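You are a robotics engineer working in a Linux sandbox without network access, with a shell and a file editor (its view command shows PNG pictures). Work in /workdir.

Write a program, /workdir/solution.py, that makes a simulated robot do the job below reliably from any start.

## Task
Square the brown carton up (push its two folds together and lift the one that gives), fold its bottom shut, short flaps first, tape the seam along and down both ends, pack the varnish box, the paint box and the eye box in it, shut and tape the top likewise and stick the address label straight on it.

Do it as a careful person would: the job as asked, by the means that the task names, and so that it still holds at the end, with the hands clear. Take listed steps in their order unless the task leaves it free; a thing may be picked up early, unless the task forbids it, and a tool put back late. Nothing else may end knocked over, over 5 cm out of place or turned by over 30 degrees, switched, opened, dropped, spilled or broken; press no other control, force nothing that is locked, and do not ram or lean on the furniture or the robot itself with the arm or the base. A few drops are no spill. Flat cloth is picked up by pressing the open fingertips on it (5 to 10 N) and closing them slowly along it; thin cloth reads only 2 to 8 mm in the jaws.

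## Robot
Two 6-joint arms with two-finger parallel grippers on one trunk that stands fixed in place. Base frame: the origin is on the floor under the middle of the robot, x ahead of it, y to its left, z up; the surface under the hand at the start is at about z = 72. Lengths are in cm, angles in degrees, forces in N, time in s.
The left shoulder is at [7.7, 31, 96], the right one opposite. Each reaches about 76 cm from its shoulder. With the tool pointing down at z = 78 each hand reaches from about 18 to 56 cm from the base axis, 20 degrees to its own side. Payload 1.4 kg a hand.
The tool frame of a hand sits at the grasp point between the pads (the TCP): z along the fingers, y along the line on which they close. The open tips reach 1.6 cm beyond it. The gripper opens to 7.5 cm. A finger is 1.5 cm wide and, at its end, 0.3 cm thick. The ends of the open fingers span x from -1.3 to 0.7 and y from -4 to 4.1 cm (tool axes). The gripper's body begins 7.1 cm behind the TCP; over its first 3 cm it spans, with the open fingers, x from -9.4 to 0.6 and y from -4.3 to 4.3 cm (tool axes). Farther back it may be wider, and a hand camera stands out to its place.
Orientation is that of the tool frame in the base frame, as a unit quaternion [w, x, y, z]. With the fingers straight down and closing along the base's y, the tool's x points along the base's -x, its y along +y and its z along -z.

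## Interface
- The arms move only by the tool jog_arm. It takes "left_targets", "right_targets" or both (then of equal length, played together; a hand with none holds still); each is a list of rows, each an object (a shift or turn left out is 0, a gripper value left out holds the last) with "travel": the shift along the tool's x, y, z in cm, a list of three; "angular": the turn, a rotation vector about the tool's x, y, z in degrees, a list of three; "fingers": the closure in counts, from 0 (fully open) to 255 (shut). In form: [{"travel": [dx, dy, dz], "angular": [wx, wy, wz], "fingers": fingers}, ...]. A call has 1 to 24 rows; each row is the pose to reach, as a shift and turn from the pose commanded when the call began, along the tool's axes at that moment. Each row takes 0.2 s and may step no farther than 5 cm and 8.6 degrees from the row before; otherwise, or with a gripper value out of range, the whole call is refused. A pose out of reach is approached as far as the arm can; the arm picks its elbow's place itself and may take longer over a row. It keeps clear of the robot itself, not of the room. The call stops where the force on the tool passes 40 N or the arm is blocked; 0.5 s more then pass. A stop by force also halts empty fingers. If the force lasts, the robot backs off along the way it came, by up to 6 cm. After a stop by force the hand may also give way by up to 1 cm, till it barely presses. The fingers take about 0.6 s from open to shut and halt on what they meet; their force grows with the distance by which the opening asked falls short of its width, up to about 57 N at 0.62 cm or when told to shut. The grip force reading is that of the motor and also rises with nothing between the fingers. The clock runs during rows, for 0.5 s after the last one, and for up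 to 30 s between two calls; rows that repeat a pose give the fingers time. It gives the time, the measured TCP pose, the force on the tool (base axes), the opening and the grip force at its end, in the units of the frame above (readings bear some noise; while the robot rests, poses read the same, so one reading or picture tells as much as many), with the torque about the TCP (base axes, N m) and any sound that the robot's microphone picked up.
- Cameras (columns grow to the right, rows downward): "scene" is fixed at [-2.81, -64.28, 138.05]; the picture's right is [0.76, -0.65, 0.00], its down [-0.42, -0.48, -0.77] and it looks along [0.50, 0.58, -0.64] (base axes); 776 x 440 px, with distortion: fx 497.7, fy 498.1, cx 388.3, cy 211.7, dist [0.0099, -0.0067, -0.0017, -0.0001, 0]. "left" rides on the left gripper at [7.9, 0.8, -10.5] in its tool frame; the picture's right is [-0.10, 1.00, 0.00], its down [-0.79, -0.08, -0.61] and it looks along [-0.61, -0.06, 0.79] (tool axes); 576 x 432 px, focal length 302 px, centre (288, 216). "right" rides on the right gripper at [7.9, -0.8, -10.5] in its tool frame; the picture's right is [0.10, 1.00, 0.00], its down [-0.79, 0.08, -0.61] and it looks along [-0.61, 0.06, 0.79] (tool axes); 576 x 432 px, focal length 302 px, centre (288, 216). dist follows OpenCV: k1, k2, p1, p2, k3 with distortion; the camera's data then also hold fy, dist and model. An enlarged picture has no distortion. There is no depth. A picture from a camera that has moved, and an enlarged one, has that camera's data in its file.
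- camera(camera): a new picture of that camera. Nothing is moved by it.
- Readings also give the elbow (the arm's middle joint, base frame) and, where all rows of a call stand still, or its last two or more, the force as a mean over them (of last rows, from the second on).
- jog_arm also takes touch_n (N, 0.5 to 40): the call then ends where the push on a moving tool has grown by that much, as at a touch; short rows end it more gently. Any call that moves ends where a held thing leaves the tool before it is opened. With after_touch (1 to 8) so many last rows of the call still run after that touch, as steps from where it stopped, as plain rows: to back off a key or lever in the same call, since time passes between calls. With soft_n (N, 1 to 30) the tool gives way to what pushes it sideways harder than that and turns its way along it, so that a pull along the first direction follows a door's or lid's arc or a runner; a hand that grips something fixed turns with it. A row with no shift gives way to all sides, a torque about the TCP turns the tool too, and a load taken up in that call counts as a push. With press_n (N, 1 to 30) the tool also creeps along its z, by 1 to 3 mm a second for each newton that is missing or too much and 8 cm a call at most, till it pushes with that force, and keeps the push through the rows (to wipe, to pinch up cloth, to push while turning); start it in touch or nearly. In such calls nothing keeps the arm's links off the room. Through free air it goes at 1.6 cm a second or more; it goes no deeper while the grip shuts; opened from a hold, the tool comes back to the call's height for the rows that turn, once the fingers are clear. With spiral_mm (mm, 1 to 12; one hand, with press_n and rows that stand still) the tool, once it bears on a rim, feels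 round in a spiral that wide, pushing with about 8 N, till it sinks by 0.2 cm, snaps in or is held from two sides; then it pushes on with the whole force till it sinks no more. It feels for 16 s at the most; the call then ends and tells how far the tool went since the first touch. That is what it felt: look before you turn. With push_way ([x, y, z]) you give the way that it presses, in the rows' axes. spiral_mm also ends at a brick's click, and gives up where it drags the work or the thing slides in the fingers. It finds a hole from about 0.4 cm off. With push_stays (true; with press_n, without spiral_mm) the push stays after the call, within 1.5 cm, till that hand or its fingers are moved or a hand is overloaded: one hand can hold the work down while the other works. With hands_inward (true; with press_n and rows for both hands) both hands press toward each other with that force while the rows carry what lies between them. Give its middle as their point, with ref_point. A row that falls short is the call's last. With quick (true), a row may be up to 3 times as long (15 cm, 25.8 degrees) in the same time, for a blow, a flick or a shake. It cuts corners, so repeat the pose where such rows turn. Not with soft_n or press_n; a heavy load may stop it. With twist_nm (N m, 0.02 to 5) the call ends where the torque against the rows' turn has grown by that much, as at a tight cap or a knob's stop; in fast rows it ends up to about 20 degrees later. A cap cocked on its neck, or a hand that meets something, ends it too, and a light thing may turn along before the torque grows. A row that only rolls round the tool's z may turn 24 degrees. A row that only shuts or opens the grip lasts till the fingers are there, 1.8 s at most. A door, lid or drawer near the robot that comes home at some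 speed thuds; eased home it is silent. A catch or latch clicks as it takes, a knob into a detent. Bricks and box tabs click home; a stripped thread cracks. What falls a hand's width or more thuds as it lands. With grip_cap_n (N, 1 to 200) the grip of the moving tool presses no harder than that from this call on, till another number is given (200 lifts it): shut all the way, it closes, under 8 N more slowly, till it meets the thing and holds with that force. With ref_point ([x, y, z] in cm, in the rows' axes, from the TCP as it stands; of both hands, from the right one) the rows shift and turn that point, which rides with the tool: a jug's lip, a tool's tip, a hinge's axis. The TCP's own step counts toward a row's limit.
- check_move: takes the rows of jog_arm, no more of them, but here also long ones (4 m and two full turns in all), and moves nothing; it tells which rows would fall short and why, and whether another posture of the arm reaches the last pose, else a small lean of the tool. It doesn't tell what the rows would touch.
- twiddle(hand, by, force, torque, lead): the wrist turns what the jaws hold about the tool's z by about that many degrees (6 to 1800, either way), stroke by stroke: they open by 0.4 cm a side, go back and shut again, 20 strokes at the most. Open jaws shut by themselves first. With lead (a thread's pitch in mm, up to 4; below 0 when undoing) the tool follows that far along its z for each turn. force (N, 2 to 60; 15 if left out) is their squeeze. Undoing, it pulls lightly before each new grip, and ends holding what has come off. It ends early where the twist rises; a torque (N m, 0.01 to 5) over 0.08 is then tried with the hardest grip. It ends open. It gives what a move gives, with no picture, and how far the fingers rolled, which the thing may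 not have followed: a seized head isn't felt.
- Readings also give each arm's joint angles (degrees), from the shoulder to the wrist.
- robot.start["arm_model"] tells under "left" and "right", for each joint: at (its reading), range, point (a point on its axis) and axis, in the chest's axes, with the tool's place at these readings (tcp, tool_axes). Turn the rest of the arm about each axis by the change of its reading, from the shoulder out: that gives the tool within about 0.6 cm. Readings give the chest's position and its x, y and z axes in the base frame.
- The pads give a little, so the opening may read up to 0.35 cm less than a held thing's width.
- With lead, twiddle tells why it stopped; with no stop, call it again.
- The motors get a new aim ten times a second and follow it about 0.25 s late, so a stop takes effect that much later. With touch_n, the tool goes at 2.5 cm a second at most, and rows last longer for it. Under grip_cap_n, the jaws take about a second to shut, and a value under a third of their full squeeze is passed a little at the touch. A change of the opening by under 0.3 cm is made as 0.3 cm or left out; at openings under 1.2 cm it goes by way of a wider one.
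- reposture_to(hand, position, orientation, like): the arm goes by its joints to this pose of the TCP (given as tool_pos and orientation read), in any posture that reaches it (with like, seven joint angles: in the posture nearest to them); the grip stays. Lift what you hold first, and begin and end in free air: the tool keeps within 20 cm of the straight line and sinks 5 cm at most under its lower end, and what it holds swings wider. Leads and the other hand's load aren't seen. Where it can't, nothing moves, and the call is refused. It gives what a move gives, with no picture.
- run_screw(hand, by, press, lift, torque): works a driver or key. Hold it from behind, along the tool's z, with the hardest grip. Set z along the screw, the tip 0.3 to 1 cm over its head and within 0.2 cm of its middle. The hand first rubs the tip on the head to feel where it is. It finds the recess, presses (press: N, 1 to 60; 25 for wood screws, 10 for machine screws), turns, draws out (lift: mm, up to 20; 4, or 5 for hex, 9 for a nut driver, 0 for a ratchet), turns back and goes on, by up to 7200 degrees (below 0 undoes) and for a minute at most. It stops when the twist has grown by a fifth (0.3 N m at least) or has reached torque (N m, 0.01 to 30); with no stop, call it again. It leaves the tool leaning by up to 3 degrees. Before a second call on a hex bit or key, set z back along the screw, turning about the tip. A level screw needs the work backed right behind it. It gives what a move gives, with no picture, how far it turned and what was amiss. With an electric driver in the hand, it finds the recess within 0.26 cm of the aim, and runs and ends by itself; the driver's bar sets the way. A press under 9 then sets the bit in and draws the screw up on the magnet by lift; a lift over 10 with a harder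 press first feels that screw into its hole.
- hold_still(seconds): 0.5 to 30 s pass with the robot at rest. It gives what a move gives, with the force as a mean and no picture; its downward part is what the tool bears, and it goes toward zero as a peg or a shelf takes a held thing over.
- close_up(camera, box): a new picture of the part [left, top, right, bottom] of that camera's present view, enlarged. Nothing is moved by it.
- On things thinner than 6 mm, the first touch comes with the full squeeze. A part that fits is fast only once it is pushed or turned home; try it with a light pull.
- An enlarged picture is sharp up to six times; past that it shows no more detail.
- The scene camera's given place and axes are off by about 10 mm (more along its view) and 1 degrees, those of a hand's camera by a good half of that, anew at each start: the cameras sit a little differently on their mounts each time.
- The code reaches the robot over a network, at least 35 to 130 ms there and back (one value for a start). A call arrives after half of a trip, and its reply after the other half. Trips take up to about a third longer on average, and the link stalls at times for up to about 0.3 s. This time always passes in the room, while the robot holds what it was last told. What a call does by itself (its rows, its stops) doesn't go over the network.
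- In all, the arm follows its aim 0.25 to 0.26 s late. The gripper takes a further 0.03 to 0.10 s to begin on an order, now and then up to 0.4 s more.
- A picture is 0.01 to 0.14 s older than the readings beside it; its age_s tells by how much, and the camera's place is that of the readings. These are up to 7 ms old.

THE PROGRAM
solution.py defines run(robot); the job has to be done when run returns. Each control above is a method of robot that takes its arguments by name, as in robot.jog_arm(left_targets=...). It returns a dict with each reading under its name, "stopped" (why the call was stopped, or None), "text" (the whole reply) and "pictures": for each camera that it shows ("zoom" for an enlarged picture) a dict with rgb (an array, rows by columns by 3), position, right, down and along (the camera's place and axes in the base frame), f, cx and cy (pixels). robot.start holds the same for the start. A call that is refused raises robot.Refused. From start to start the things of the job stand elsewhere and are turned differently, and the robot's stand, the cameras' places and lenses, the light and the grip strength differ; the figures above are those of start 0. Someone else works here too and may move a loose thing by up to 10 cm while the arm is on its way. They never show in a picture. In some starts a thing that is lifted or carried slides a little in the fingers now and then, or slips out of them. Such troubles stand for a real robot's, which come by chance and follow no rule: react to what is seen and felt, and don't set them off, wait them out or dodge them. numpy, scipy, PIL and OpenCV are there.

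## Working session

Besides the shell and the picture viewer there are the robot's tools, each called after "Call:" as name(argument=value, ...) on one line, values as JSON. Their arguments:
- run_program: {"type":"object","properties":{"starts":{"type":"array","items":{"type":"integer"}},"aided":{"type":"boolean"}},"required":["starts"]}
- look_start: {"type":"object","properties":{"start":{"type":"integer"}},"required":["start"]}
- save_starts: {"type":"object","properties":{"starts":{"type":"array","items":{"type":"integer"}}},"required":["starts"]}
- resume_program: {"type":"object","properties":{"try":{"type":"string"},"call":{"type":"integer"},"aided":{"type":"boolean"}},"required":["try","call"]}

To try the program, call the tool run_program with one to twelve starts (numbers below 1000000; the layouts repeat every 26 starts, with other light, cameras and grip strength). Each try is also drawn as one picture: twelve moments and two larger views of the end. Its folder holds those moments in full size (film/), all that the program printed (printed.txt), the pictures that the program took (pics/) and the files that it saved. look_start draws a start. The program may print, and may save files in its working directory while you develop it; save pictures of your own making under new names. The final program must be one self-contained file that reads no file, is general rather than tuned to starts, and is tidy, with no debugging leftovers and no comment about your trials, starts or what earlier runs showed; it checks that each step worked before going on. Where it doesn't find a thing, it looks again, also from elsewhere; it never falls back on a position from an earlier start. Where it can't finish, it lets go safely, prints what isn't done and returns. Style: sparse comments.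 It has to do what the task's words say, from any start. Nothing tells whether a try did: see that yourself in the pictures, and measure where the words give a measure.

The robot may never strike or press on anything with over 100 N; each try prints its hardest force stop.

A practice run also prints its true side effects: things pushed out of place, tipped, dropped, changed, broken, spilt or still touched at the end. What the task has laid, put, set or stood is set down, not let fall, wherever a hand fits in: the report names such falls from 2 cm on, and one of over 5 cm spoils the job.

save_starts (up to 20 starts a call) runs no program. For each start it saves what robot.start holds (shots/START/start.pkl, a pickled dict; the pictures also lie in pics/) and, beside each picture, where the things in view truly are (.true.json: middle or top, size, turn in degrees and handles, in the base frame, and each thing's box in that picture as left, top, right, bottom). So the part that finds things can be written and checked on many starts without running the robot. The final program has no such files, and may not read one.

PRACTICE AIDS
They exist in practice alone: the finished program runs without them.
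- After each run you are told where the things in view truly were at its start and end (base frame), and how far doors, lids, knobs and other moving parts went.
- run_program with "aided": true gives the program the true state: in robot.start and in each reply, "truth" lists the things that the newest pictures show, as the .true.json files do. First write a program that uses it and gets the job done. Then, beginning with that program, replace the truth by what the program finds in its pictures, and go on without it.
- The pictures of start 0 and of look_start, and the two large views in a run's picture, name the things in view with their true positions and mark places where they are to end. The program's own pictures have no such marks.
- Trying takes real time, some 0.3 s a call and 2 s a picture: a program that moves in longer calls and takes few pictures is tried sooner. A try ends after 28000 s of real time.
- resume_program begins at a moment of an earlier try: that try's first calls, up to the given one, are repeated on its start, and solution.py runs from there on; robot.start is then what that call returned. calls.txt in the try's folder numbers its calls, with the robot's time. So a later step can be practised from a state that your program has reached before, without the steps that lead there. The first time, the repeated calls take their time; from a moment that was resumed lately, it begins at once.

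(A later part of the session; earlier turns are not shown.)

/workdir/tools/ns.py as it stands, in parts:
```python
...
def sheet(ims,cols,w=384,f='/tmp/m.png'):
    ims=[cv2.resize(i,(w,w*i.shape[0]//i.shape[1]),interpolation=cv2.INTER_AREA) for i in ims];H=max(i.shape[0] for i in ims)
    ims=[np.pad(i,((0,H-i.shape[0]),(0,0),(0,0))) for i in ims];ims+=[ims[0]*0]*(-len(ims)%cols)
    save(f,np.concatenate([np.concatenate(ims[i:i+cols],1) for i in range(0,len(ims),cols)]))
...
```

Call:
run_program(starts=[207,210,186], aided=true)

```text
start 207: the program ran to its end; ended at 201 s after 94 calls; force stops 0; side effects: none; picture: runs/097_start207/film.png
truly, at the start (base frame, cm): varnish box middle [27.7, -1.8, 74.1], turned -62.0 degrees; brown carton inside top [34.3, -19.5, 79.8], turned -90.0 degrees; paint box middle [38.4, -1.2, 73.6], turned -148.0 degrees; eye box middle [38.5, 21.2, 73.4], turned 71.0 degrees; address label middle [50.3, 7.0, 79.5], turned -90.0 degrees; folded yellow t-shirt middle [41.5, 54.5, 75.0], turned -89.0 degrees; folded blue t-shirt middle [40.7, 54.9, 73.0], turned -91.0 degrees; brown carton back bottom flap middle [29.9, -34.5, 73.1], turned to 0.0 degrees (shut 90.0, open 0.0); brown carton front bottom flap middle [29.9, -19.5, 72.2], turned to 0.0 degrees (shut 90.0, open 0.0); brown carton left bottom flap middle [30.3, -16.5, 72.8], turned to 0.0 degrees (shut 90.0, open 0.0); brown carton back wall middle [38.8, -34.5, 73.1], turned to 178.0 degrees (shut 90.0, open 0.0); brown carton left wall middle [38.8, -16.5, 72.8], turned to 2.0 degrees (shut 90.0, open 0.0); brown carton right bottom flap middle [30.3, -37.5, 72.4], turned to -0.0 degrees (shut 90.0, open 0.0); brown carton right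 wall middle [38.8, -37.5, 72.4], turned to 2.0 degrees (shut 90.0, open 0.0); brown carton back top flap middle [47.7, -34.5, 73.1], turned to 0.0 degrees (shut 90.0, open 0.0); brown carton left top flap middle [47.3, -16.5, 72.8], turned to 0.0 degrees (shut 90.0, open 0.0)
truly, at the end (base frame, cm): varnish box middle [27.7, -1.8, 74.1], turned -62.0 degrees; paint box middle [38.4, -1.2, 73.6], turned -148.0 degrees; eye box middle [38.5, 21.2, 73.4], turned 71.0 degrees; address label middle [50.3, 7.0, 79.5], turned -90.0 degrees; red tape gun middle [46.4, -57.6, 76.9], turned 162.0 degrees; brown carton right top flap middle [47.3, -37.5, 72.4], turned to -0.0 degrees (shut 90.0, open 0.0); brown carton right wall middle [38.8, -37.5, 72.4], turned to 2.0 degrees (shut 90.0, open 0.0); brown carton back top flap middle [47.7, -34.5, 73.1], turned to 0.0 degrees (shut 90.0, open 0.0); brown carton back wall middle [38.8, -34.5, 73.1], turned to 178.0 degrees (shut 90.0, open 0.0); brown carton right bottom flap middle [30.3, -37.5, 72.4], turned to -0.0 degrees (shut 90.0, open 0.0); brown carton back bottom flap middle [29.9, -34.5, 73.1], turned to 0.0 degrees (shut 90.0, open 0.0); gift tray middle [20.3, 55.0, 73.7], turned -90.0 degrees; folded yellow t-shirt middle [41.5, 54.5, 75.0], turned -89.0 degrees; leaflet middle [69.2, -27.0, 85.3], turned -90.0 degrees; folded blue t-shirt middle [40.7, 54.9, 73.0], turned -91.0 degrees; brown carton front top flap middle [47.7, -19.5, 72.2], turned to 0.0 degrees (shut 90.0, open 0.0)
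truly, parts that move: brown carton back bottom flap turns from 90 (shut) to 0 (open) degrees: 0 at the start, 0 to 0 on the way, 0 at the end; brown carton front bottom flap turns from 90 (shut) to 0 (open) degrees: 0 at the start, 0 to 0 on the way, 0 at the end; brown carton left bottom flap turns from 90 (shut) to 0 (open) degrees: 0 at the start, 0 to 0 on the way, 0 at the end; brown carton back wall turns from 90 (shut) to 0 (open) degrees: 178 at the start, 178 to 178 on the way, 178 at the end; brown carton left wall turns from 90 (shut) to 0 (open) degrees: 2 at the start, 2 to 2 on the way, 2 at the end; brown carton right bottom flap turns from 90 (shut) to 0 (open) degrees: -0 at the start, -0 to -0 on the way, -0 at the end; brown carton right wall turns from 90 (shut) to 0 (open) degrees: 2 at the start, 2 to 2 on the way, 2 at the end; brown carton back top flap turns from 90 (shut) to 0 (open) degrees: 0 at the start, 0 to 0 on the way, 0 at the end

start 210: the program ran to its end; ended at 235 s after 109 calls; force stops 0; side effects: order gun is still touched; picture: runs/097_start210/film.png
truly, at the start (base frame, cm): brown carton middle [51.1, -21.2, 72.2], turned -70.0 degrees; varnish box middle [41.7, 8.4, 74.1], turned -131.0 degrees; brown carton inside top [46.9, -22.7, 79.8], turned -70.0 degrees; paint box middle [56.0, 20.3, 73.6], turned 82.0 degrees; eye box middle [45.1, 21.2, 73.4], turned 25.0 degrees; address label middle [53.0, 3.0, 79.5], turned -104.0 degrees; brown carton left bottom flap middle [42.0, -21.3, 72.8], turned to 0.0 degrees (shut 90.0, open 0.0); brown carton front bottom flap middle [42.7, -24.2, 72.2], turned to 0.0 degrees (shut 90.0, open 0.0); brown carton back bottom flap middle [47.7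, -38.3, 73.1], turned to 0.0 degrees (shut 90.0, open 0.0); brown carton left wall middle [50.1, -18.4, 72.8], turned to 2.0 degrees (shut 90.0, open 0.0); brown carton back wall middle [56.1, -35.4, 73.1], turned to 178.0 degrees (shut 90.0, open 0.0); gift tray middle [35.3, 55.0, 73.7], turned -90.0 degrees; brown carton left top flap middle [58.1, -15.6, 72.8], turned to 0.0 degrees (shut 90.0, open 0.0); brown carton front top flap middle [59.4, -18.3, 72.2], turned to 0.0 degrees (shut 90.0, open 0.0); brown carton back top flap middle [64.5, -32.4, 73.1], turned to 0.0 degrees (shut 90.0, open 0.0); folded yellow t-shirt middle [56.5, 54.6, 75.0], turned -89.0 degrees
truly, at the end (base frame, cm): brown carton middle [51.1, -21.2, 72.2], turned -70.0 degrees; varnish box middle [41.7, 8.4, 74.1], turned -131.0 degrees; brown carton inside top [46.9, -22.7, 79.8], turned -70.0 degrees; paint box middle [56.0, 20.3, 73.6], turned 82.0 degrees; eye box middle [45.1, 21.2, 73.4], turned 25.0 degrees; address label middle [53.0, 3.0, 79.5], turned -104.0 degrees; red tape gun middle [45.4, -55.5, 77.4], turned 102.0 degrees; brown carton back bottom flap middle [47.7, -38.3, 73.1], turned to 0.4 degrees (shut 90.0, open 0.0); brown carton back wall middle [56.1, -35.4, 73.1], turned to 178.0 degrees (shut 90.0, open 0.0); brown carton back top flap middle [64.5, -32.4, 73.1], turned to 0.0 degrees (shut 90.0, open 0.0); brown carton front bottom flap middle [42.7, -24.2, 72.2], turned to -0.0 degrees (shut 90.0, open 0.0); gift tray middle [35.3, 55.0, 73.7], turned -90.0 degrees; brown carton left bottom flap middle [42.1, -21.3, 72.8], turned to 0.0 degrees (shut 90.0, open 0.0); doll back middle [47.8, -92.5, 73.2], turned -90.0 degrees; brown carton left wall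 middle [50.1, -18.4, 72.8], turned to 2.0 degrees (shut 90.0, open 0.0); doll chest middle [57.8, -92.5, 72.8], turned -90.0 degrees
truly, parts that move: brown carton left bottom flap turns from 90 (shut) to 0 (open) degrees: 0 at the start, 0 to 0 on the way, 0 at the end; brown carton front bottom flap turns from 90 (shut) to 0 (open) degrees: 0 at the start, 0 to 0 on the way, -0 at the end; brown carton back bottom flap turns from 90 (shut) to 0 (open) degrees: 0 at the start, 0 to 0.5 on the way, 0.4 at the end; brown carton left wall turns from 90 (shut) to 0 (open) degrees: 2 at the start, 2 to 2 on the way, 2 at the end; brown carton back wall turns from 90 (shut) to 0 (open) degrees: 178 at the start, 178 to 178 on the way, 178 at the end; brown carton left top flap turns from 90 (shut) to 0 (open) degrees: 0 at the start, 0 to 0 on the way, 0 at the end; brown carton front top flap turns from 90 (shut) to 0 (open) degrees: 0 at the start, 0 to 0 on the way, -0 at the end; brown carton back top flap turns from 90 (shut) to 0 (open) degrees: 0 at the start, 0 to 0 on the way, 0 at the end

start 186: the program ran to its end; ended at 254 s after 125 calls; force stops 0; side effects: none; picture: runs/097_start186/film.png
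truly, at the start (base frame, cm): brown carton middle [38.8, -14.5, 72.2], turned -90.0 degrees; varnish box middle [31.3, 28.8, 74.1], turned 90.0 degrees; brown carton inside top [34.3, -14.5, 79.8], turned -90.0 degrees; paint box middle [27.0, 3.2, 73.6], turned -145.0 degrees; eye box middle [27.3, 19.8, 73.4], turned -170.0 degrees; address label middle [50.3, 12.0, 79.5], turned -90.0 degrees; brown carton left wall middle [38.8, -11.5, 72.8], turned to 2.0 degrees (shut 90.0, open 0.0); brown carton left bottom flap middle [30.3, -11.5, 72.8], turned to 0.0 degrees (shut 90.0, open 0.0); brown carton front bottom flap middle [29.9, -14.5, 72.2], turned to 0.0 degrees (shut 90.0, open 0.0); brown carton left top flap middle [47.3, -11.5, 72.8], turned to 0.0 degrees (shut 90.0, open 0.0); brown carton front top flap middle [47.7, -14.5, 72.2], turned to 0.0 degrees (shut 90.0, open 0.0); brown carton back wall middle [38.8, -29.5, 73.1], turned to 178.0 degrees (shut 90.0, open 0.0); brown carton back bottom flap middle [29.9, -29.5, 73.1], turned to 0.0 degrees (shut 90.0, open 0.0); brown carton back top flap middle [47.7, -29.5, 73.1], turned to 0.0 degrees (shut 90.0, open 0.0); brown carton right wall middle [38.8, -32.5, 72.4], turned to 2.0 degrees (shut 90.0, open 0.0); brown carton right bottom flap middle [30.3, -32.5, 72.4], turned to -0.0 degrees (shut 90.0, open 0.0)
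truly, at the end (base frame, cm): brown carton middle [38.8, -14.5, 72.2], turned -90.0 degrees; brown carton inside top [34.3, -14.5, 79.8], turned -90.0 degrees; paint box middle [27.0, 3.2, 73.6], turned -145.0 degrees; eye box middle [27.3, 19.8, 73.4], turned -170.0 degrees; address label middle [50.3, 12.0, 79.5], turned -90.0 degrees; red tape gun middle [44.3, -64.7, 74.9], turned -170.0 degrees; brown carton right wall middle [38.8, -32.5, 72.4], turned to 2.0 degrees (shut 90.0, open 0.0); brown carton right bottom flap middle [30.3, -32.5, 72.4], turned to -0.0 degrees (shut 90.0, open 0.0); brown carton back wall middle [38.8, -29.5, 73.1], turned to 178.0 degrees (shut 90.0, open 0.0); brown carton back bottom flap middle [29.9, -29.5, 73.1], turned to 0.0 degrees (shut 90.0, open 0.0); brown carton right top flap middle [47.3, -32.5, 72.4], turned to -0.0 degrees (shut 90.0, open 0.0); brown carton back top flap middle [47.7, -29.5, 73.1], turned to 0.0 degrees (shut 90.0, open 0.0); folded yellow t-shirt middle [41.5, 59.5, 75.0], turned -89.0 degrees; doll back middle [32.8, -87.5, 73.2], turned -90.0 degrees; doll chest middle [42.8, -87.5, 72.8], turned -90.0 degrees
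truly, parts that move: brown carton left wall turns from 90 (shut) to 0 (open) degrees: 2 at the start, 2 to 2 on the way, 2 at the end; brown carton left bottom flap turns from 90 (shut) to 0 (open) degrees: 0 at the start, 0 to 0 on the way, 0 at the end; brown carton front bottom flap turns from 90 (shut) to 0 (open) degrees: 0 at the start, 0 to 0 on the way, 0 at the end; brown carton left top flap turns from 90 (shut) to 0 (open) degrees: 0 at the start, 0 to 0 on the way, 0 at the end; brown carton front top flap turns from 90 (shut) to 0 (open) degrees: 0 at the start, 0 to 0 on the way, 0 at the end; brown carton back wall turns from 90 (shut) to 0 (open) degrees: 178 at the start, 178 to 178 on the way, 178 at the end; brown carton back bottom flap turns from 90 (shut) to 0 (open) degrees: 0 at the start, 0 to 0 on the way, 0 at the end; brown carton back top flap turns from 90 (shut) to 0 (open) degrees: 0 at the start, 0 to 0 on the way, 0 at the end
```

```bash
cd /workdir; for d in runs/097*; do echo $d; cut -c1-260 $d/out.txt; done
```

```text
runs/097_start186
== survey call 0 t 0
fl+0.94 le+0.49 la+0.50 ta+0.44 va+0.67 va--0.00 va--0.00 pa+0.65 pa--0.00 pa--0.01 ey+0.59 ey-0.00 ey--0.00
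edge 20.0 34.5 flat(39,-22,1)e0.3 leaf(70,-22,1)e0.9 labe(53,13,0)e0.1 tape(41,-54,9)e0.2 varn(31,29,-90)e0.2 pain(27,4,35)e0.2 eye (27,20,11)e0.2
== head call 52 t 99.9
52 > pick right tape gun
  score 14 ['right'] ['f', 'pick'] 0 [5.4 5.4 5.4 5.4 5.4]
56 seen tape gun True [66.29  0.37] err 0.0 -0.4 yaw -0.2
62 > release right [ 32. -52.]
66 > pick right tape gun
69 seen tape gun False [61.51  0.24] 
69 seen tape gun False [26.77  0.65] 
69 > search tape gun
73 seen tape gun False [20.27  0.65] 
73 seen tape gun False [135.51  -0.01] 
73 seen tape gun False [165.54  -0.15] 
73 seen tape gun False [128.97   0.  ] 
73 seen tape gun False [226.09  -0.  ] 
73 seen tape gun False [204.91  -0.01] 
73 seen tape gun False [182.13   0.  ] 
73 seen tape gun False [208.33  -0.07] 
73 seen tape gun False [165.69  -0.  ] 
73 seen tape gun False [149.52  -0.  ] 
73 FORMS | at False | TRUE {'centre': [31.1, -51.9, 74.9], 'yaw': 160.0, 'tilt': 0}
76 seen tape gun True [62.37  0.37] err 4.5 4.7 yaw 64.5
76 seen tape gun False [187.18  -0.  ] 
76 seen tape gun False [181.02  -0.  ] 
76 seen tape gun False [165.54  -0.15] 
76 seen tape gun False [272.97   0.  ] 
76 seen tape gun False [185.01   0.  ] 
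76 seen tape gun True [51.51  0.64] err 6.6 3.2 yaw 47.7
76 seen tape gun False [226.9  -0. ] 
76 seen tape gun False [218.   0.] 
76 seen tape gun False [208.33  -0.07] 
76 FORMS plate 23 (0.37) back 33 (0.64) | at (array([ 16. , -54.9,  75.4]), 28) | TRUE {'centre': [31.1, -51.9, 74.9], 'yaw': 160.0, 'tilt': 0}
82 seen tape gun True [379.54   0.35] err 0.3 0.7 yaw -0.4
82 seen tape gun True [341.89   0.32] err 0.5 -3.0 yaw 1.5
82 seen tape gun False [92.17  0.  ] 
82 seen tape gun False [123.37  -0.  ] 
82 seen tape gun True [390.99   0.37] err 0.4 1.1 yaw 16.2
82 seen tape gun False [138.11  -0.  ] 
82 seen tape gun False [107.18  -0.  ] 
82 seen tape gun True [412.69   0.34] err 0.0 2.4 yaw 2.7
82 seen tape gun False [126.01   0.  ] 
82 seen tape gun False [103.18  -0.  ] 
82 FORMS plate 134 (0.35) roll 108 (0.32) back 144 (0.37) blade 139 (0.34) | at (array([ 39.5, -54.6,  75.4]), 177) | TRUE {'centre': [31.1, -51.9, 74.9], 'yaw': 160.0, 'tilt': 0}
85 seen tape gun True [59.53  0.49] err 0.1 1.2 yaw 16.9
90 > release right [ 44. -60.]
== a call 94 t 207.8
94 > turn_gun back -> roll
94 > pick right tape gun
97 seen tape gun True [64.66  0.39] err -0.7 1.0 yaw 20.1
100 seen tape gun True [39.83  0.42] err -0.6 0.6 yaw 23.6
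106 seen tape gun True [71.62  0.34] err -0.7 0.6 yaw 23.9
  score 14 ['right'] ['f', 'pick'] 8 [5.4 5.4 5.4 5.4 0.8]
109 seen tape gun True [42.81  0.44] err -0.4 0.1 yaw 28.0
114 > release right [ 43.7 -61.7]
125 seen tape gun True [276.26   0.45] err 0.6 0.9 yaw 0.7
125 seen tape gun True [189.24   0.29] err 11.7 -0.5 yaw -10.8
125 seen tape gun False [315.65   0.09] 
125 seen tape gun False [198.87  -0.  ] 
125 seen tape gun True [358.54   0.33] err 0.4 1.1 yaw 21.7
125 seen tape gun False [211.16  -0.02] 
125 seen tape gun False [231.82  -0.  ] 
125 seen tape gun True [288.6    0.37] err 1.0 2.4 yaw -2.4
125 seen tape gun False [461.37   0.09] 
125 seen tape gun False [243.55  -0.01] 
125 FORMS plate 125 (0.45) roll 55 (0.29) back 120 (0.33) blade 107 (0.37) | at (array([ 52.7, -61.7,  74.4]), -169) | TRUE {'centre': [44.3, -64.7, 74.9], 'yaw': -170.0, 'tilt': 0}
== b call 125 t 253.6
125 > turn_gun plate -> back
125 > pick right tape gun
  score 1842 ['right'] ['f', 'pick'] -28 [  5.4   5.4   5.4 -14.4 -17. ]
TROUBLE 125 the right hand cannot reach its work ['turn_gun', 'turn_gun', 'shift', 'pick', 'choose']
HALT Halt('the right hand cannot reach its work') [('turn_gun', 2471), ('turn_gun', 1383), ('shift', 1309), ('pick', 1249), ('choose', 474)]
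runs/097_start207
== survey call 0 t 0
fl+0.95 le+0.50 la+0.50 la-0.02 ta+0.47 va+0.67 va--0.60 va--0.02 pa+0.62 pa--0.02 pa--0.05 ey+0.65 ey--0.02 ey--0.01
edge 19.0 29.5 flat(38,-27,0)e0.1 leaf(70,-27,0)e0.8 labe(52,7,0)e0.1 tape(40,-59,9)e0.1 varn(27,-2,-62)e0.2 pain(38,-1,33)e0.1 eye (38,22,71)e0.2
== head call 52 t 95.5
52 > pick right tape gun
56 seen tape gun True [59.16  0.36] err 0.0 -0.3 yaw 0.1
61 > release right [ 31. -60.]
== a call 65 t 145.5
65 > turn_gun plate -> roll
65 > pick right tape gun
  score 19 ['right'] ['f', 'pick'] 14 [5.4 5.4 5.4 5.4 0.8]
68 seen tape gun True [42.18  0.36] err 0.1 0.5 yaw 0.6
73 > release right [ 43. -52.]
84 seen tape gun False [432.32   0.07] 
84 seen tape gun True [341.88   0.53] err 0.6 -3.0 yaw -1.5
84 seen tape gun False [280.97  -0.07] 
84 seen tape gun False [112.96   0.  ] 
84 seen tape gun True [493.91   0.33] err -0.6 -0.3 yaw 6.2
84 seen tape gun False [296.13  -0.07] 
84 seen tape gun False [140.46   0.01] 
84 seen tape gun True [447.13   0.37] err 0.3 3.4 yaw 0.5
84 seen tape gun False [454.22  -0.02] 
84 seen tape gun False [118.86  -0.03] 
84 FORMS roll 181 (0.53) back 161 (0.33) blade 166 (0.37) | at (array([ 51.1, -58. ,  75.5]), 159) | TRUE {'centre': [43.4, -56.1, 76.9], 'yaw': 160.0, 'tilt': 90}
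== b call 84 t 179.6
84 > turn_gun roll -> back
84 > slide tape gun [ 41.8 -52.7] {'right': array([[ 3.46,  2.9 , 10.85],
       [ 1.06,  2.9 , 10.85]])} 8.9
91 > pick right tape gun
94 seen tape gun True [142.86   0.62] err 0.6 -2.6 yaw 1.6
  score 370 ['right'] ['f', 'pick'] -30 [5.4 5.4 5.4 5.4 2.8]
TROUBLE 94 the right hand cannot reach its work ['turn_gun', 'turn_gun', 'shift', 'pick', 'choose']
HALT Halt('the right hand cannot reach its work') [('turn_gun', 2471), ('turn_gun', 1383), ('shift', 1309), ('pick', 1249), ('choose', 474)]
runs/097_start210
== survey call 0 t 0
fl+0.95 le+0.59 la+0.52 ta+0.40 va+0.63 va-0.00 va--0.00 pa+0.70 pa-0.07 pa--0.00 ey+0.69 ey-0.00 ey--0.04
edge 34.5 29.0 flat(54,-29,20)e0.4 leaf(82,-25,0)e0.2 labe(56,2,-14)e0.0 tape(56,-56,3)e0.3 varn(42,8,49)e0.2 pain(56,20,82)e0.2 eye (45,21,25)e0.3
== head call 52 t 96.5
52 > pick right tape gun
  score 20 ['right'] ['f', 'pick'] 7 [5.4 4.4 5.4 5.4 5.4]
55 seen tape gun True [322.16   0.51] err 0.0 0.0 yaw 0.7
60 > release right [ 46.5 -50. ]
64 > pick right tape gun
68 seen tape gun True [184.89   0.46] err -0.7 -0.0 yaw 0.2
73 > release right [ 46.5 -60. ]
== a call 77 t 172.9
77 > turn_gun plate -> roll
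77 > pick right tape gun
  score 19 ['right'] ['f', 'pick'] 19 [5.4 5.4 5.4 5.4 0.8]
80 seen tape gun True [160.53   0.44] err -0.0 0.6 yaw -1.2
85 > release right [ 46.5 -52. ]
97 seen tape gun False [396.34   0.11] 
97 seen tape gun True [269.25   0.64] err 0.3 -2.6 yaw -0.3
97 seen tape gun False [99.14 -0.05] 
97 seen tape gun False [137.2   0. ] 
97 seen tape gun True [397.99   0.43] err -1.6 -1.8 yaw 0.6
97 seen tape gun False [193.54  -0.04] 
97 seen tape gun False [173.41  -0.12] 
97 seen tape gun True [398.14   0.49] err 0.8 3.2 yaw 1.0
97 seen tape gun False [152.79  -0.1 ] 
97 seen tape gun False [132.94  -0.26] 
97 FORMS roll 173 (0.64) back 173 (0.43) blade 195 (0.49) | at (array([ 46.5, -64.2,  73.9]), 113) | TRUE {'centre': [43.8, -56.4, 76.9], 'yaw': 112.0, 'tilt': 90}
== b call 97 t 211.2
97 > turn_gun blade -> back
97 > slide tape gun [ 38.9 -51.4] {'right': array([[ 3.28, -2.9 , 11.26],
       [ 0.88, -2.9 , 11.26]])} 8.9
104 > pick right tape gun
109 seen tape gun True [251.46   0.44] err 0.1 2.6 yaw 0.8
  score 492 ['right'] ['f', 'pick'] -42 [5.4 5.4 5.4 5.4 3. ]
TROUBLE 109 the right hand cannot reach its work ['turn_gun', 'turn_gun', 'shift', 'pick', 'choose']
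HALT Halt('the right hand cannot reach its work') [('turn_gun', 2471), ('turn_gun', 1383), ('shift', 1309), ('pick', 1249), ('choose', 474)]
```

```bash
cd /workdir && cat tools/ns.py && for d in runs/097*; do ls $d/pics | grep png | tail -22 | tr '\n' ' '; echo; done
```

```text
"""from ns import *: the final code's names, for offline use."""
import glob,json,pickle,sys,os,time,types
exec(compile(''.join(open(f).read() for f in sorted(glob.glob('/workdir/src/*.py'))),'/tmp/all.py','exec'))
open('/tmp/all.py','w').write(''.join(open(f).read() for f in sorted(glob.glob('/workdir/src/*.py'))))
np.set_printoptions(precision=2,suppress=True,linewidth=170)
ERRORS.update({h:(pose(),np.zeros(6)) for h in HANDS})
def log(t):
    f=open(glob.glob(f'/workdir/runs/{t}*')[0]+'/log.pkl','rb');L=[]
    while True:
        try: L.append(pickle.load(f))
        except EOFError: return L
def views_of(run, ns=None):
    """Pictures of a try as placed Views, with .truth, .n, .entry"""
    d=glob.glob(f'/workdir/runs/{run}*')[0];V=[]
    fs=sorted((f for f in glob.glob(d+'/pics/*.png') if '/000_' not in f),key=lambda f:int(f.split('/')[-1].split('_')[0]))
    L=[e for e in log(run) if e['pics']]
    for f,e in zip(fs[len(fs)-len(L):],L):
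        if ns and e['n'] not in ns: continue
        cam,p=next(iter(e['pics'].items()))
        v=View(e['cam'],{**p,'rgb':cv2.imread(f)[:,:,::-1]},{h:types.SimpleNamespace(**e['arms'][h]) for h in HANDS})
        v.truth,v.n,v.entry,v.file=e['r'].get('truth'),e['n'],e,f
        if 'greys' in e['plain']:
            ERRORS.update(e['errors']);v.place(e['plain']['mounts']);v.grey=e['plain']['greys'][v.camera]
        V.append(v)
    return V
def save(f,im): cv2.imwrite(f,np.ascontiguousarray(im[:,:,::-1]))
def sheet(ims,cols,w=384,f='/tmp/m.png'):
    ims=[cv2.resize(i,(w,w*i.shape[0]//i.shape[1]),interpolation=cv2.INTER_AREA) for i in ims];H=max(i.shape[0] for i in ims)
    ims=[np.pad(i,((0,H-i.shape[0]),(0,0),(0,0))) for i in ims];ims+=[ims[0]*0]*(-len(ims)%cols)
    save(f,np.concatenate([np.concatenate(ims[i:i+cols],1) for i in range(0,len(ims),cols)]))
def cal(s):
    V,mounts,E,P=pickle.load(open(f'/workdir/cache/cal{s}.pkl','rb'));ERRORS.update(E)
    return V,mounts,P,{t['name']:t for v in V for t in v.truth or []}
def outline(v,parts,im=None,col=(0,255,0),k=1):
    im=cv2.resize(v.rgb,None,fx=k,fy=k,interpolation=cv2.INTER_CUBIC) if im is None else im
    for faces,_ in parts:
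        px,d=v.project(faces[0])
        if (d>1).all(): cv2.polylines(im,list((((px+.5)*k-.5)*16).round().astype(np.int32)),True,col,1,cv2.LINE_AA,4)
    return im
def crop(v,im,P,k=1,m=15):
    px=v.project(P.reshape(-1,3))[0];c=(px.min(0)+px.max(0))/2;r=max(np.ptp(px,axis=0))/2+m
    return cv2.warpAffine(im,np.array([[1,0,-(c[0]-r)*k],[0,1,-(c[1]-r)*k]]).round(),(int(2*r*k),)*2)
def truth_frames(T):
    o={}
    c=T['brown carton inside'];o['flat carton']=flat(*c['top'][:2],c['yaw']+90)@pose(vec(4.5,0,0))
    for n,k,d in(('leaflet','leaflet',90),('label feeder','address label',90),('tape gun','red tape gun',0),*[(b,b,0) for b in('varnish box','paint box','eye box')]):
        if k in T: o[n]=flat(*T[k]['centre'][:2],T[k]['yaw']+d)@pose(vec(2.6*(n=='label feeder'),0,0))
    return o
def survey_views(run):
    """The survey's views, placed with the try's final calibration, and the first logged state after it."""
    e=next(e for e in log(run) if 'edge' in e['plain'] and e['stage']);ERRORS.update(e['errors'])
    V=[v for v in views_of(run,range(e['n']+1))][:23];ERRORS.update(e['errors'])
    for v in V: v.place(e['plain']['mounts']);v.grey=e['plain']['greys'][v.camera]
    return V,e
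def true_gun(v,G0):
    from scipy.optimize import least_squares
    t=next((t for t in v.truth if t['name']=='red tape gun'),None);gauge=v.entry['G']['gauge']
    if t is None: return None
    G0=inv(gauge)@G0;d=np.array(t['handles'][0])-t['centre']
    def miss(w):
        R=Rotation.from_rotvec(w,degrees=True).as_matrix()@G0[:3,:3]
        return [*(R@vec(-9.33,-1.72,0)-d)/0.08,(np.degrees(np.arccos(R[2,2]))-t['tilt'])/0.5,sin(heading(R[:,0])-t['yaw'])*norm(R[:2,0])*100,*(w/4)]
    return gauge@pose(t['centre'],Rotation.from_rotvec(least_squares(miss,np.zeros(3)).x,degrees=True).as_matrix()@G0[:3,:3])@pose(-2.9*Z)
071_scene.png 086_right.png 087_scene.png 088_scene.png 091_left.png 095_right.png 099_right.png 101_right.png 102_scene.png 104_right.png 105_scene.png 117_right.png 118_scene.png 120_right.png 121_scene.png 126_right.png 127_scene.png 129_right.png 130_scene.png 145_right.png 147_right.png 148_scene.png 
032_right.png 036_left.png 038_left.png 041_left.png 043_left.png 049_left.png 051_left.png 054_left.png 056_left.png 059_left.png 061_left.png 064_left.png 066_scene.png 070_right.png 071_scene.png 085_right.png 086_scene.png 101_right.png 103_right.png 104_scene.png 114_right.png 115_scene.png 
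038_left.png 041_left.png 043_left.png 049_left.png 051_left.png 054_left.png 056_left.png 059_left.png 061_left.png 064_left.png 066_scene.png 069_right.png 070_scene.png 085_right.png 086_scene.png 099_right.png 100_scene.png 116_right.png 119_right.png 120_scene.png 133_right.png 134_scene.png 
```

```bash
cd /workdir && PYTHONPATH=tools:$PYTHONPATH python3 - <<'E'
from ns import *
F=['097_start186/pics/099_right','097_start186/pics/101_right','097_start186/pics/145_right','097_start186/pics/147_right','097_start207/pics/101_right','097_start207/pics/103_right','097_start210/pics/116_right','097_start210/pics/119_right']
sheet([cv2.imread(f'runs/{f}.png')[:,:,::-1] for f in F],3,576)
E
ls runs/096_start210/pics | grep png | tail -30 | tr '\n' ' '; cat runs/096_start210/printed.txt; cat runs/096_start207/printed.txt
```

```text
883_right.png 886_left.png 889_left.png 892_left.png 895_left.png 898_right.png 907_left.png 908_right.png 909_scene.png 910_scene.png 913_left.png 916_right.png 919_right.png 922_left.png 925_left.png 928_left.png 931_left.png 934_right.png 943_left.png 944_right.png 945_scene.png 946_scene.png 949_left.png 952_right.png 955_right.png 958_left.png 961_left.png 964_left.png 967_left.png 970_right.png Taking stock, because the tape gun has slipped out of the fingers.
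Taking stock, because the tape gun has slipped out of the fingers.
Taking stock, because the tape gun is not to be found.
Taking stock, because the tape gun is not to be found.
Taking stock, because the tape gun is not to be found.
Taking stock, because the tape gun is not to be found.
Not done, because the tape gun is not to be found: shut and tape the top; stick the label on; put the tape gun back
Taking stock, because the tape gun has slipped out of the fingers.
Taking stock, because the tape gun cannot be picked up.
Taking stock, because the tape gun cannot be picked up.
Taking stock, because the tape gun cannot be picked up.
Taking stock, because the right hand cannot reach its work.
Taking stock, because the right hand cannot reach its work.
Not done, because the right hand cannot reach its work: shut and tape the top; stick the label on; put the tape gun back
```

View /tmp/m.png

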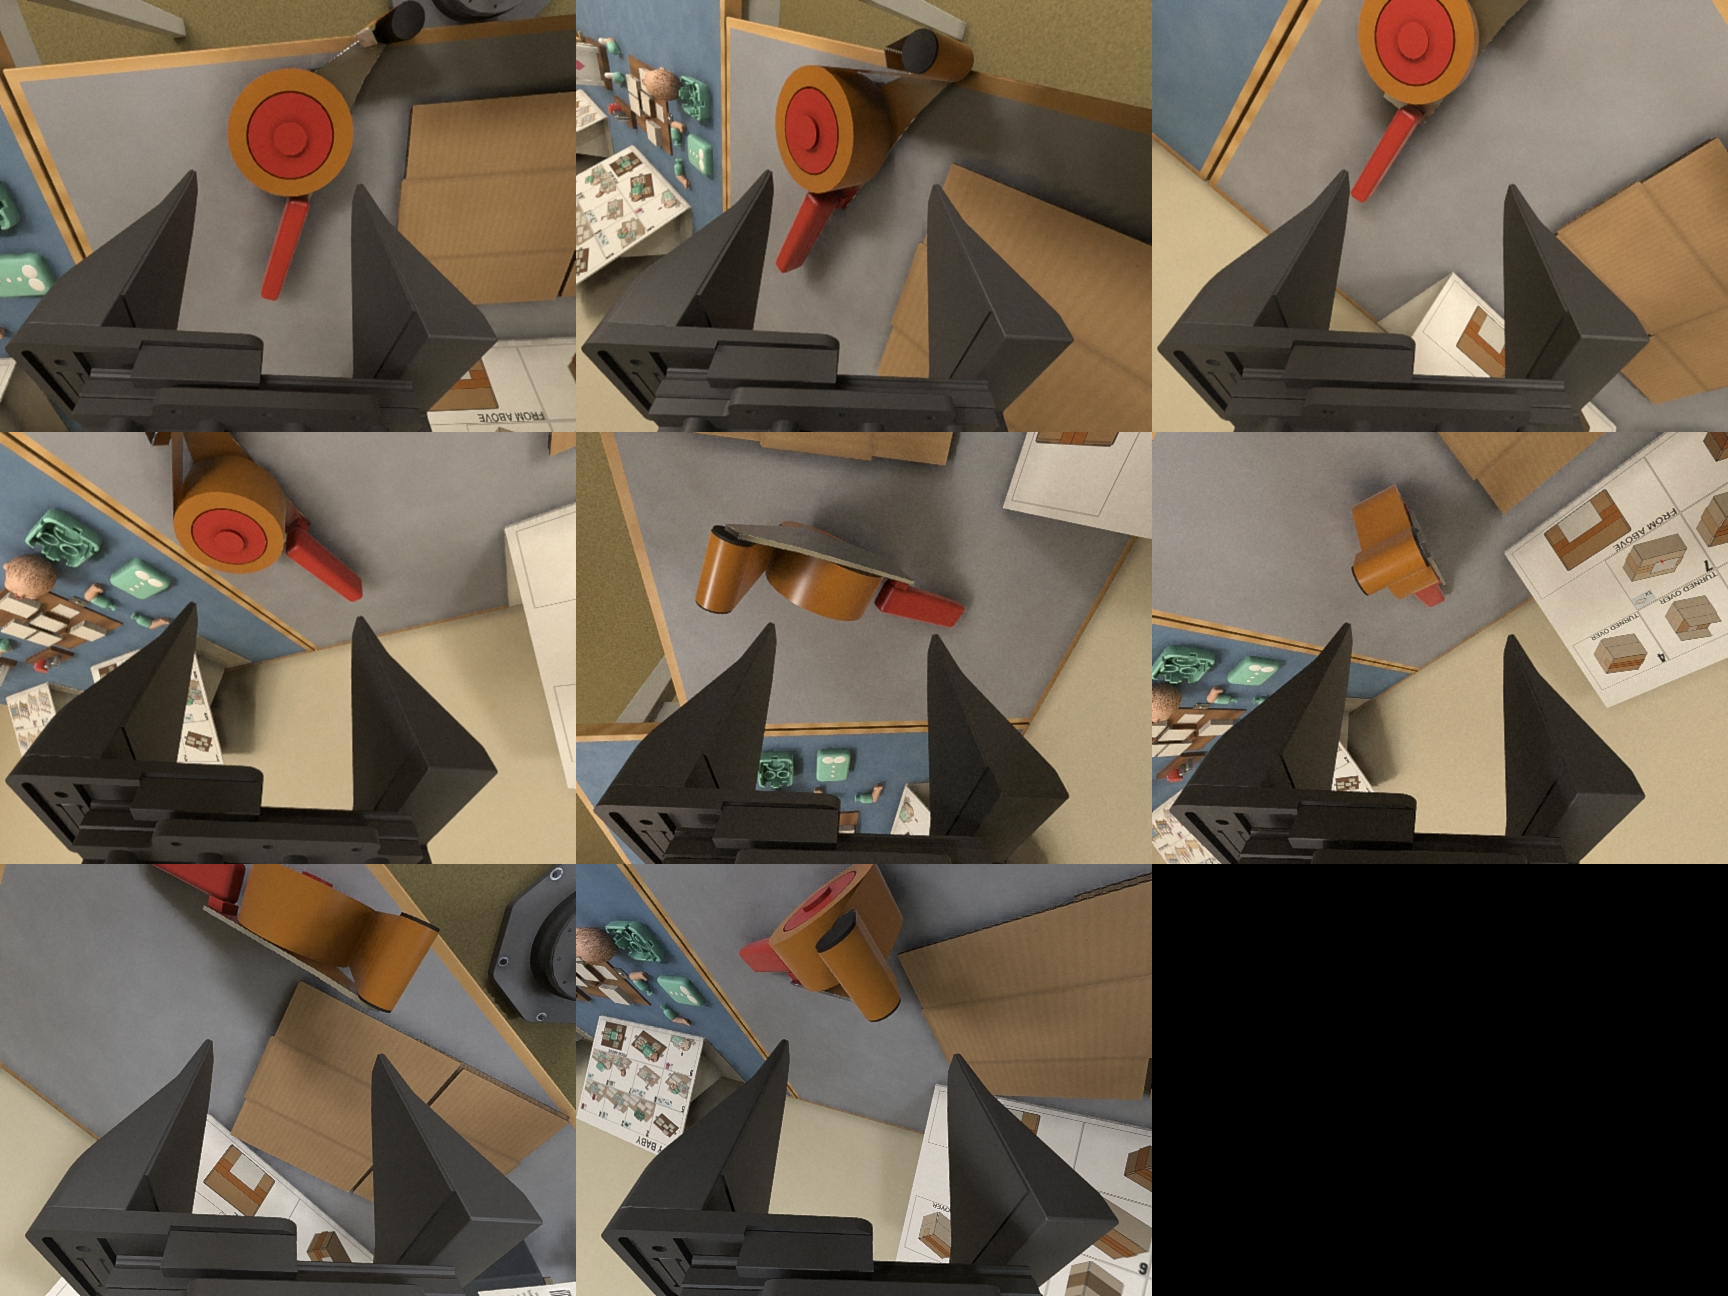

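```bash
cd /workdir && PYTHONPATH=tools:$PYTHONPATH python3 - <<'E'
from ns import *
F=['096_start210/pics/916_right','096_start210/pics/919_right','096_start210/pics/934_right','096_start210/pics/910_scene']
sheet([cv2.imread(f'runs/{f}.png')[:,:,::-1] for f in F],2,700)
E
cat src/d_sight.py | head -90
```

```text
# ------------------------------------------------------------------- sight

def corners(low, high):
    return vec(*grid(*zip(low, high)))


def arm_hulls(hand, q, gap):
    """Point sets whose hulls cover the gripper, and those that cover the rest of the arm."""
    T, at, ways = chain(hand, q)
    finger = np.concatenate([corners((-1.5, -0.25, 1), (0.9, 0.55, 1.85)), corners((-5, -0.25, -5), (0.9, 2.9, -4)), corners((-9.5, -0.25, -7), (0.9, 2, -6))])
    gripper = [(finger + Y * gap / 2) * (1, s, 1) for s in (-1, 1)] + [corners((-10, -5.5, -10), (1.6, 5.5, -6.3))]
    rods = [(apply(T, a), apply(T, b), r) for a, b, r in BODY_RODS[3:]] + link_rods(hand, at, ways) + [(at[0] - 6 * Z, at[2], 5.0)]
    return [apply(T, P) for P in gripper], [rod_hull(*rod) for rod in rods]


def rod_hull(a, b, radius):
    T, half, _ = rod_block(a, b, 0)
    return apply(inv(T), corners(-half - radius, half + radius))


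class View:
    """A picture without distortion, the pose of its camera, where the robot hides the room, and from what depth on big things do."""

    def __init__(self, camera, picture, arms):
        self.camera, self.f, self.centre = camera, picture['f'], vec(picture['cx'], picture['cy']) - 0.5
        self.rgb = np.ascontiguousarray(picture['rgb'], np.uint8)
        if picture.get('dist') is not None:
            lens = lambda fy: np.array([[self.f, 0, self.centre[0]], [0, fy, self.centre[1]], [0, 0, 1]])
            self.rgb = cv2.undistort(self.rgb, lens(picture['fy']), np.asarray(picture['dist'], float), None, lens(self.f))
        self.reported = pose(picture['position'], Rotation.from_matrix(np.transpose([picture[k] for k in ('right', 'down', 'along')])).as_matrix())
        self.arms = {h: (arm.angles, arm.gap, arm.load) for h, arm in arms.items()}
        if camera in HANDS:
            self.mount = inv(arms[camera].reported) @ self.reported

    def place(self, mounts, screens=()):
        given, error = mounts[self.camera]
        self.pose = self.reported @ error
        if self.camera in HANDS:
            self.q = ideal_inverse(self.camera, self.reported @ inv(given))[0]
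            self.pose = forward(self.camera, self.q) @ given @ error
        hulls = [corners((-27, -42, 86), (13, 42, 90.5))]
        for h, (q, gap, load) in self.arms.items():
            gripper, rest = arm_hulls(h, q, gap)
            hulls += gripper + rest * (h != self.camera) + [rod_hull(*apply(forward(h, q), [a, b]), r) for a, b, r in load]
        self.free, self.screen = self.cover(hulls) == 0, np.full(self.rgb.shape[:2], np.inf, np.float32)
        for P in screens:
            self.screen = np.where(self.cover([P]), np.minimum(self.screen, self.project(P.mean(0))[1] + 6), self.screen)
        return self

    def project(self, P):
        d = (P - self.pose[:3, 3]) @ self.pose[:3, :3]
        return d[..., :2] / np.maximum(d[..., 2:], 0.5) * self.f + self.centre, d[..., 2]

    def cover(self, hulls):
        mask = np.zeros(self.rgb.shape[:2], np.uint8)
        for P in hulls:
            px, depth = self.project(np.concatenate([P, ((P + P[:, None]) / 2).reshape(-1, 3)]))
            if (depth > 1).any():
                cv2.fillConvexPoly(mask, cv2.convexHull(px[depth > 1].round().astype(np.int32)), 1)
        return mask

    def sample(self, image, P):
        """The image's values at these points, and which of them are in view."""
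        px, depth = self.project(P)
        size = vec(*self.free.shape[::-1]) - 1
        u, v = np.moveaxis(np.clip(px, 0, size).round().astype(int), -1, 0)
        return image[v, u], self.free[v, u] & (depth > 1) & (depth < self.screen[v, u]) & ((px >= 0) & (px <= size)).all(-1)


# ------------------------------------------------------------- calibration

ARM_SPREAD = np.repeat([1, 2.5, 1.5, 1, 0.5, 0.5], 3)
SPREAD = np.concatenate([ARM_SPREAD, ARM_SPREAD, (1, 1, 1.5, 1, 1, 1)])


def features(view):
    keep = cv2.erode(view.free.astype(np.uint8), np.ones((9, 9), np.uint8))
    points, looks = cv2.SIFT_create(1500, contrastThreshold=0.02, enable_precise_upscale=True).detectAndCompute(cv2.cvtColor(view.rgb, cv2.COLOR_RGB2GRAY), keep)
    if len(points) < 2:
        return np.tile(Z, (2, 1)), np.zeros((2, 128), np.float32)
    xy = (np.array([p.pt for p in points]) - view.centre) / view.f
    return unit(vec(*xy.T, 1)), np.sqrt(looks / looks.sum(1, keepdims=True))


def matches(A, B, first, second, slack, ratio):
    """Features of two pictures that look alike and fit the cameras' poses A and B."""
    t, a, b = unit(A[:3, 3] - B[:3, 3]), first[0] @ A[:3, :3].T, second[0] @ B[:3, :3].T
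    possible = (np.abs(unit(np.cross(t, a)) @ b.T) < slack) & (b @ t > (a @ t)[:, None] - slack)
```

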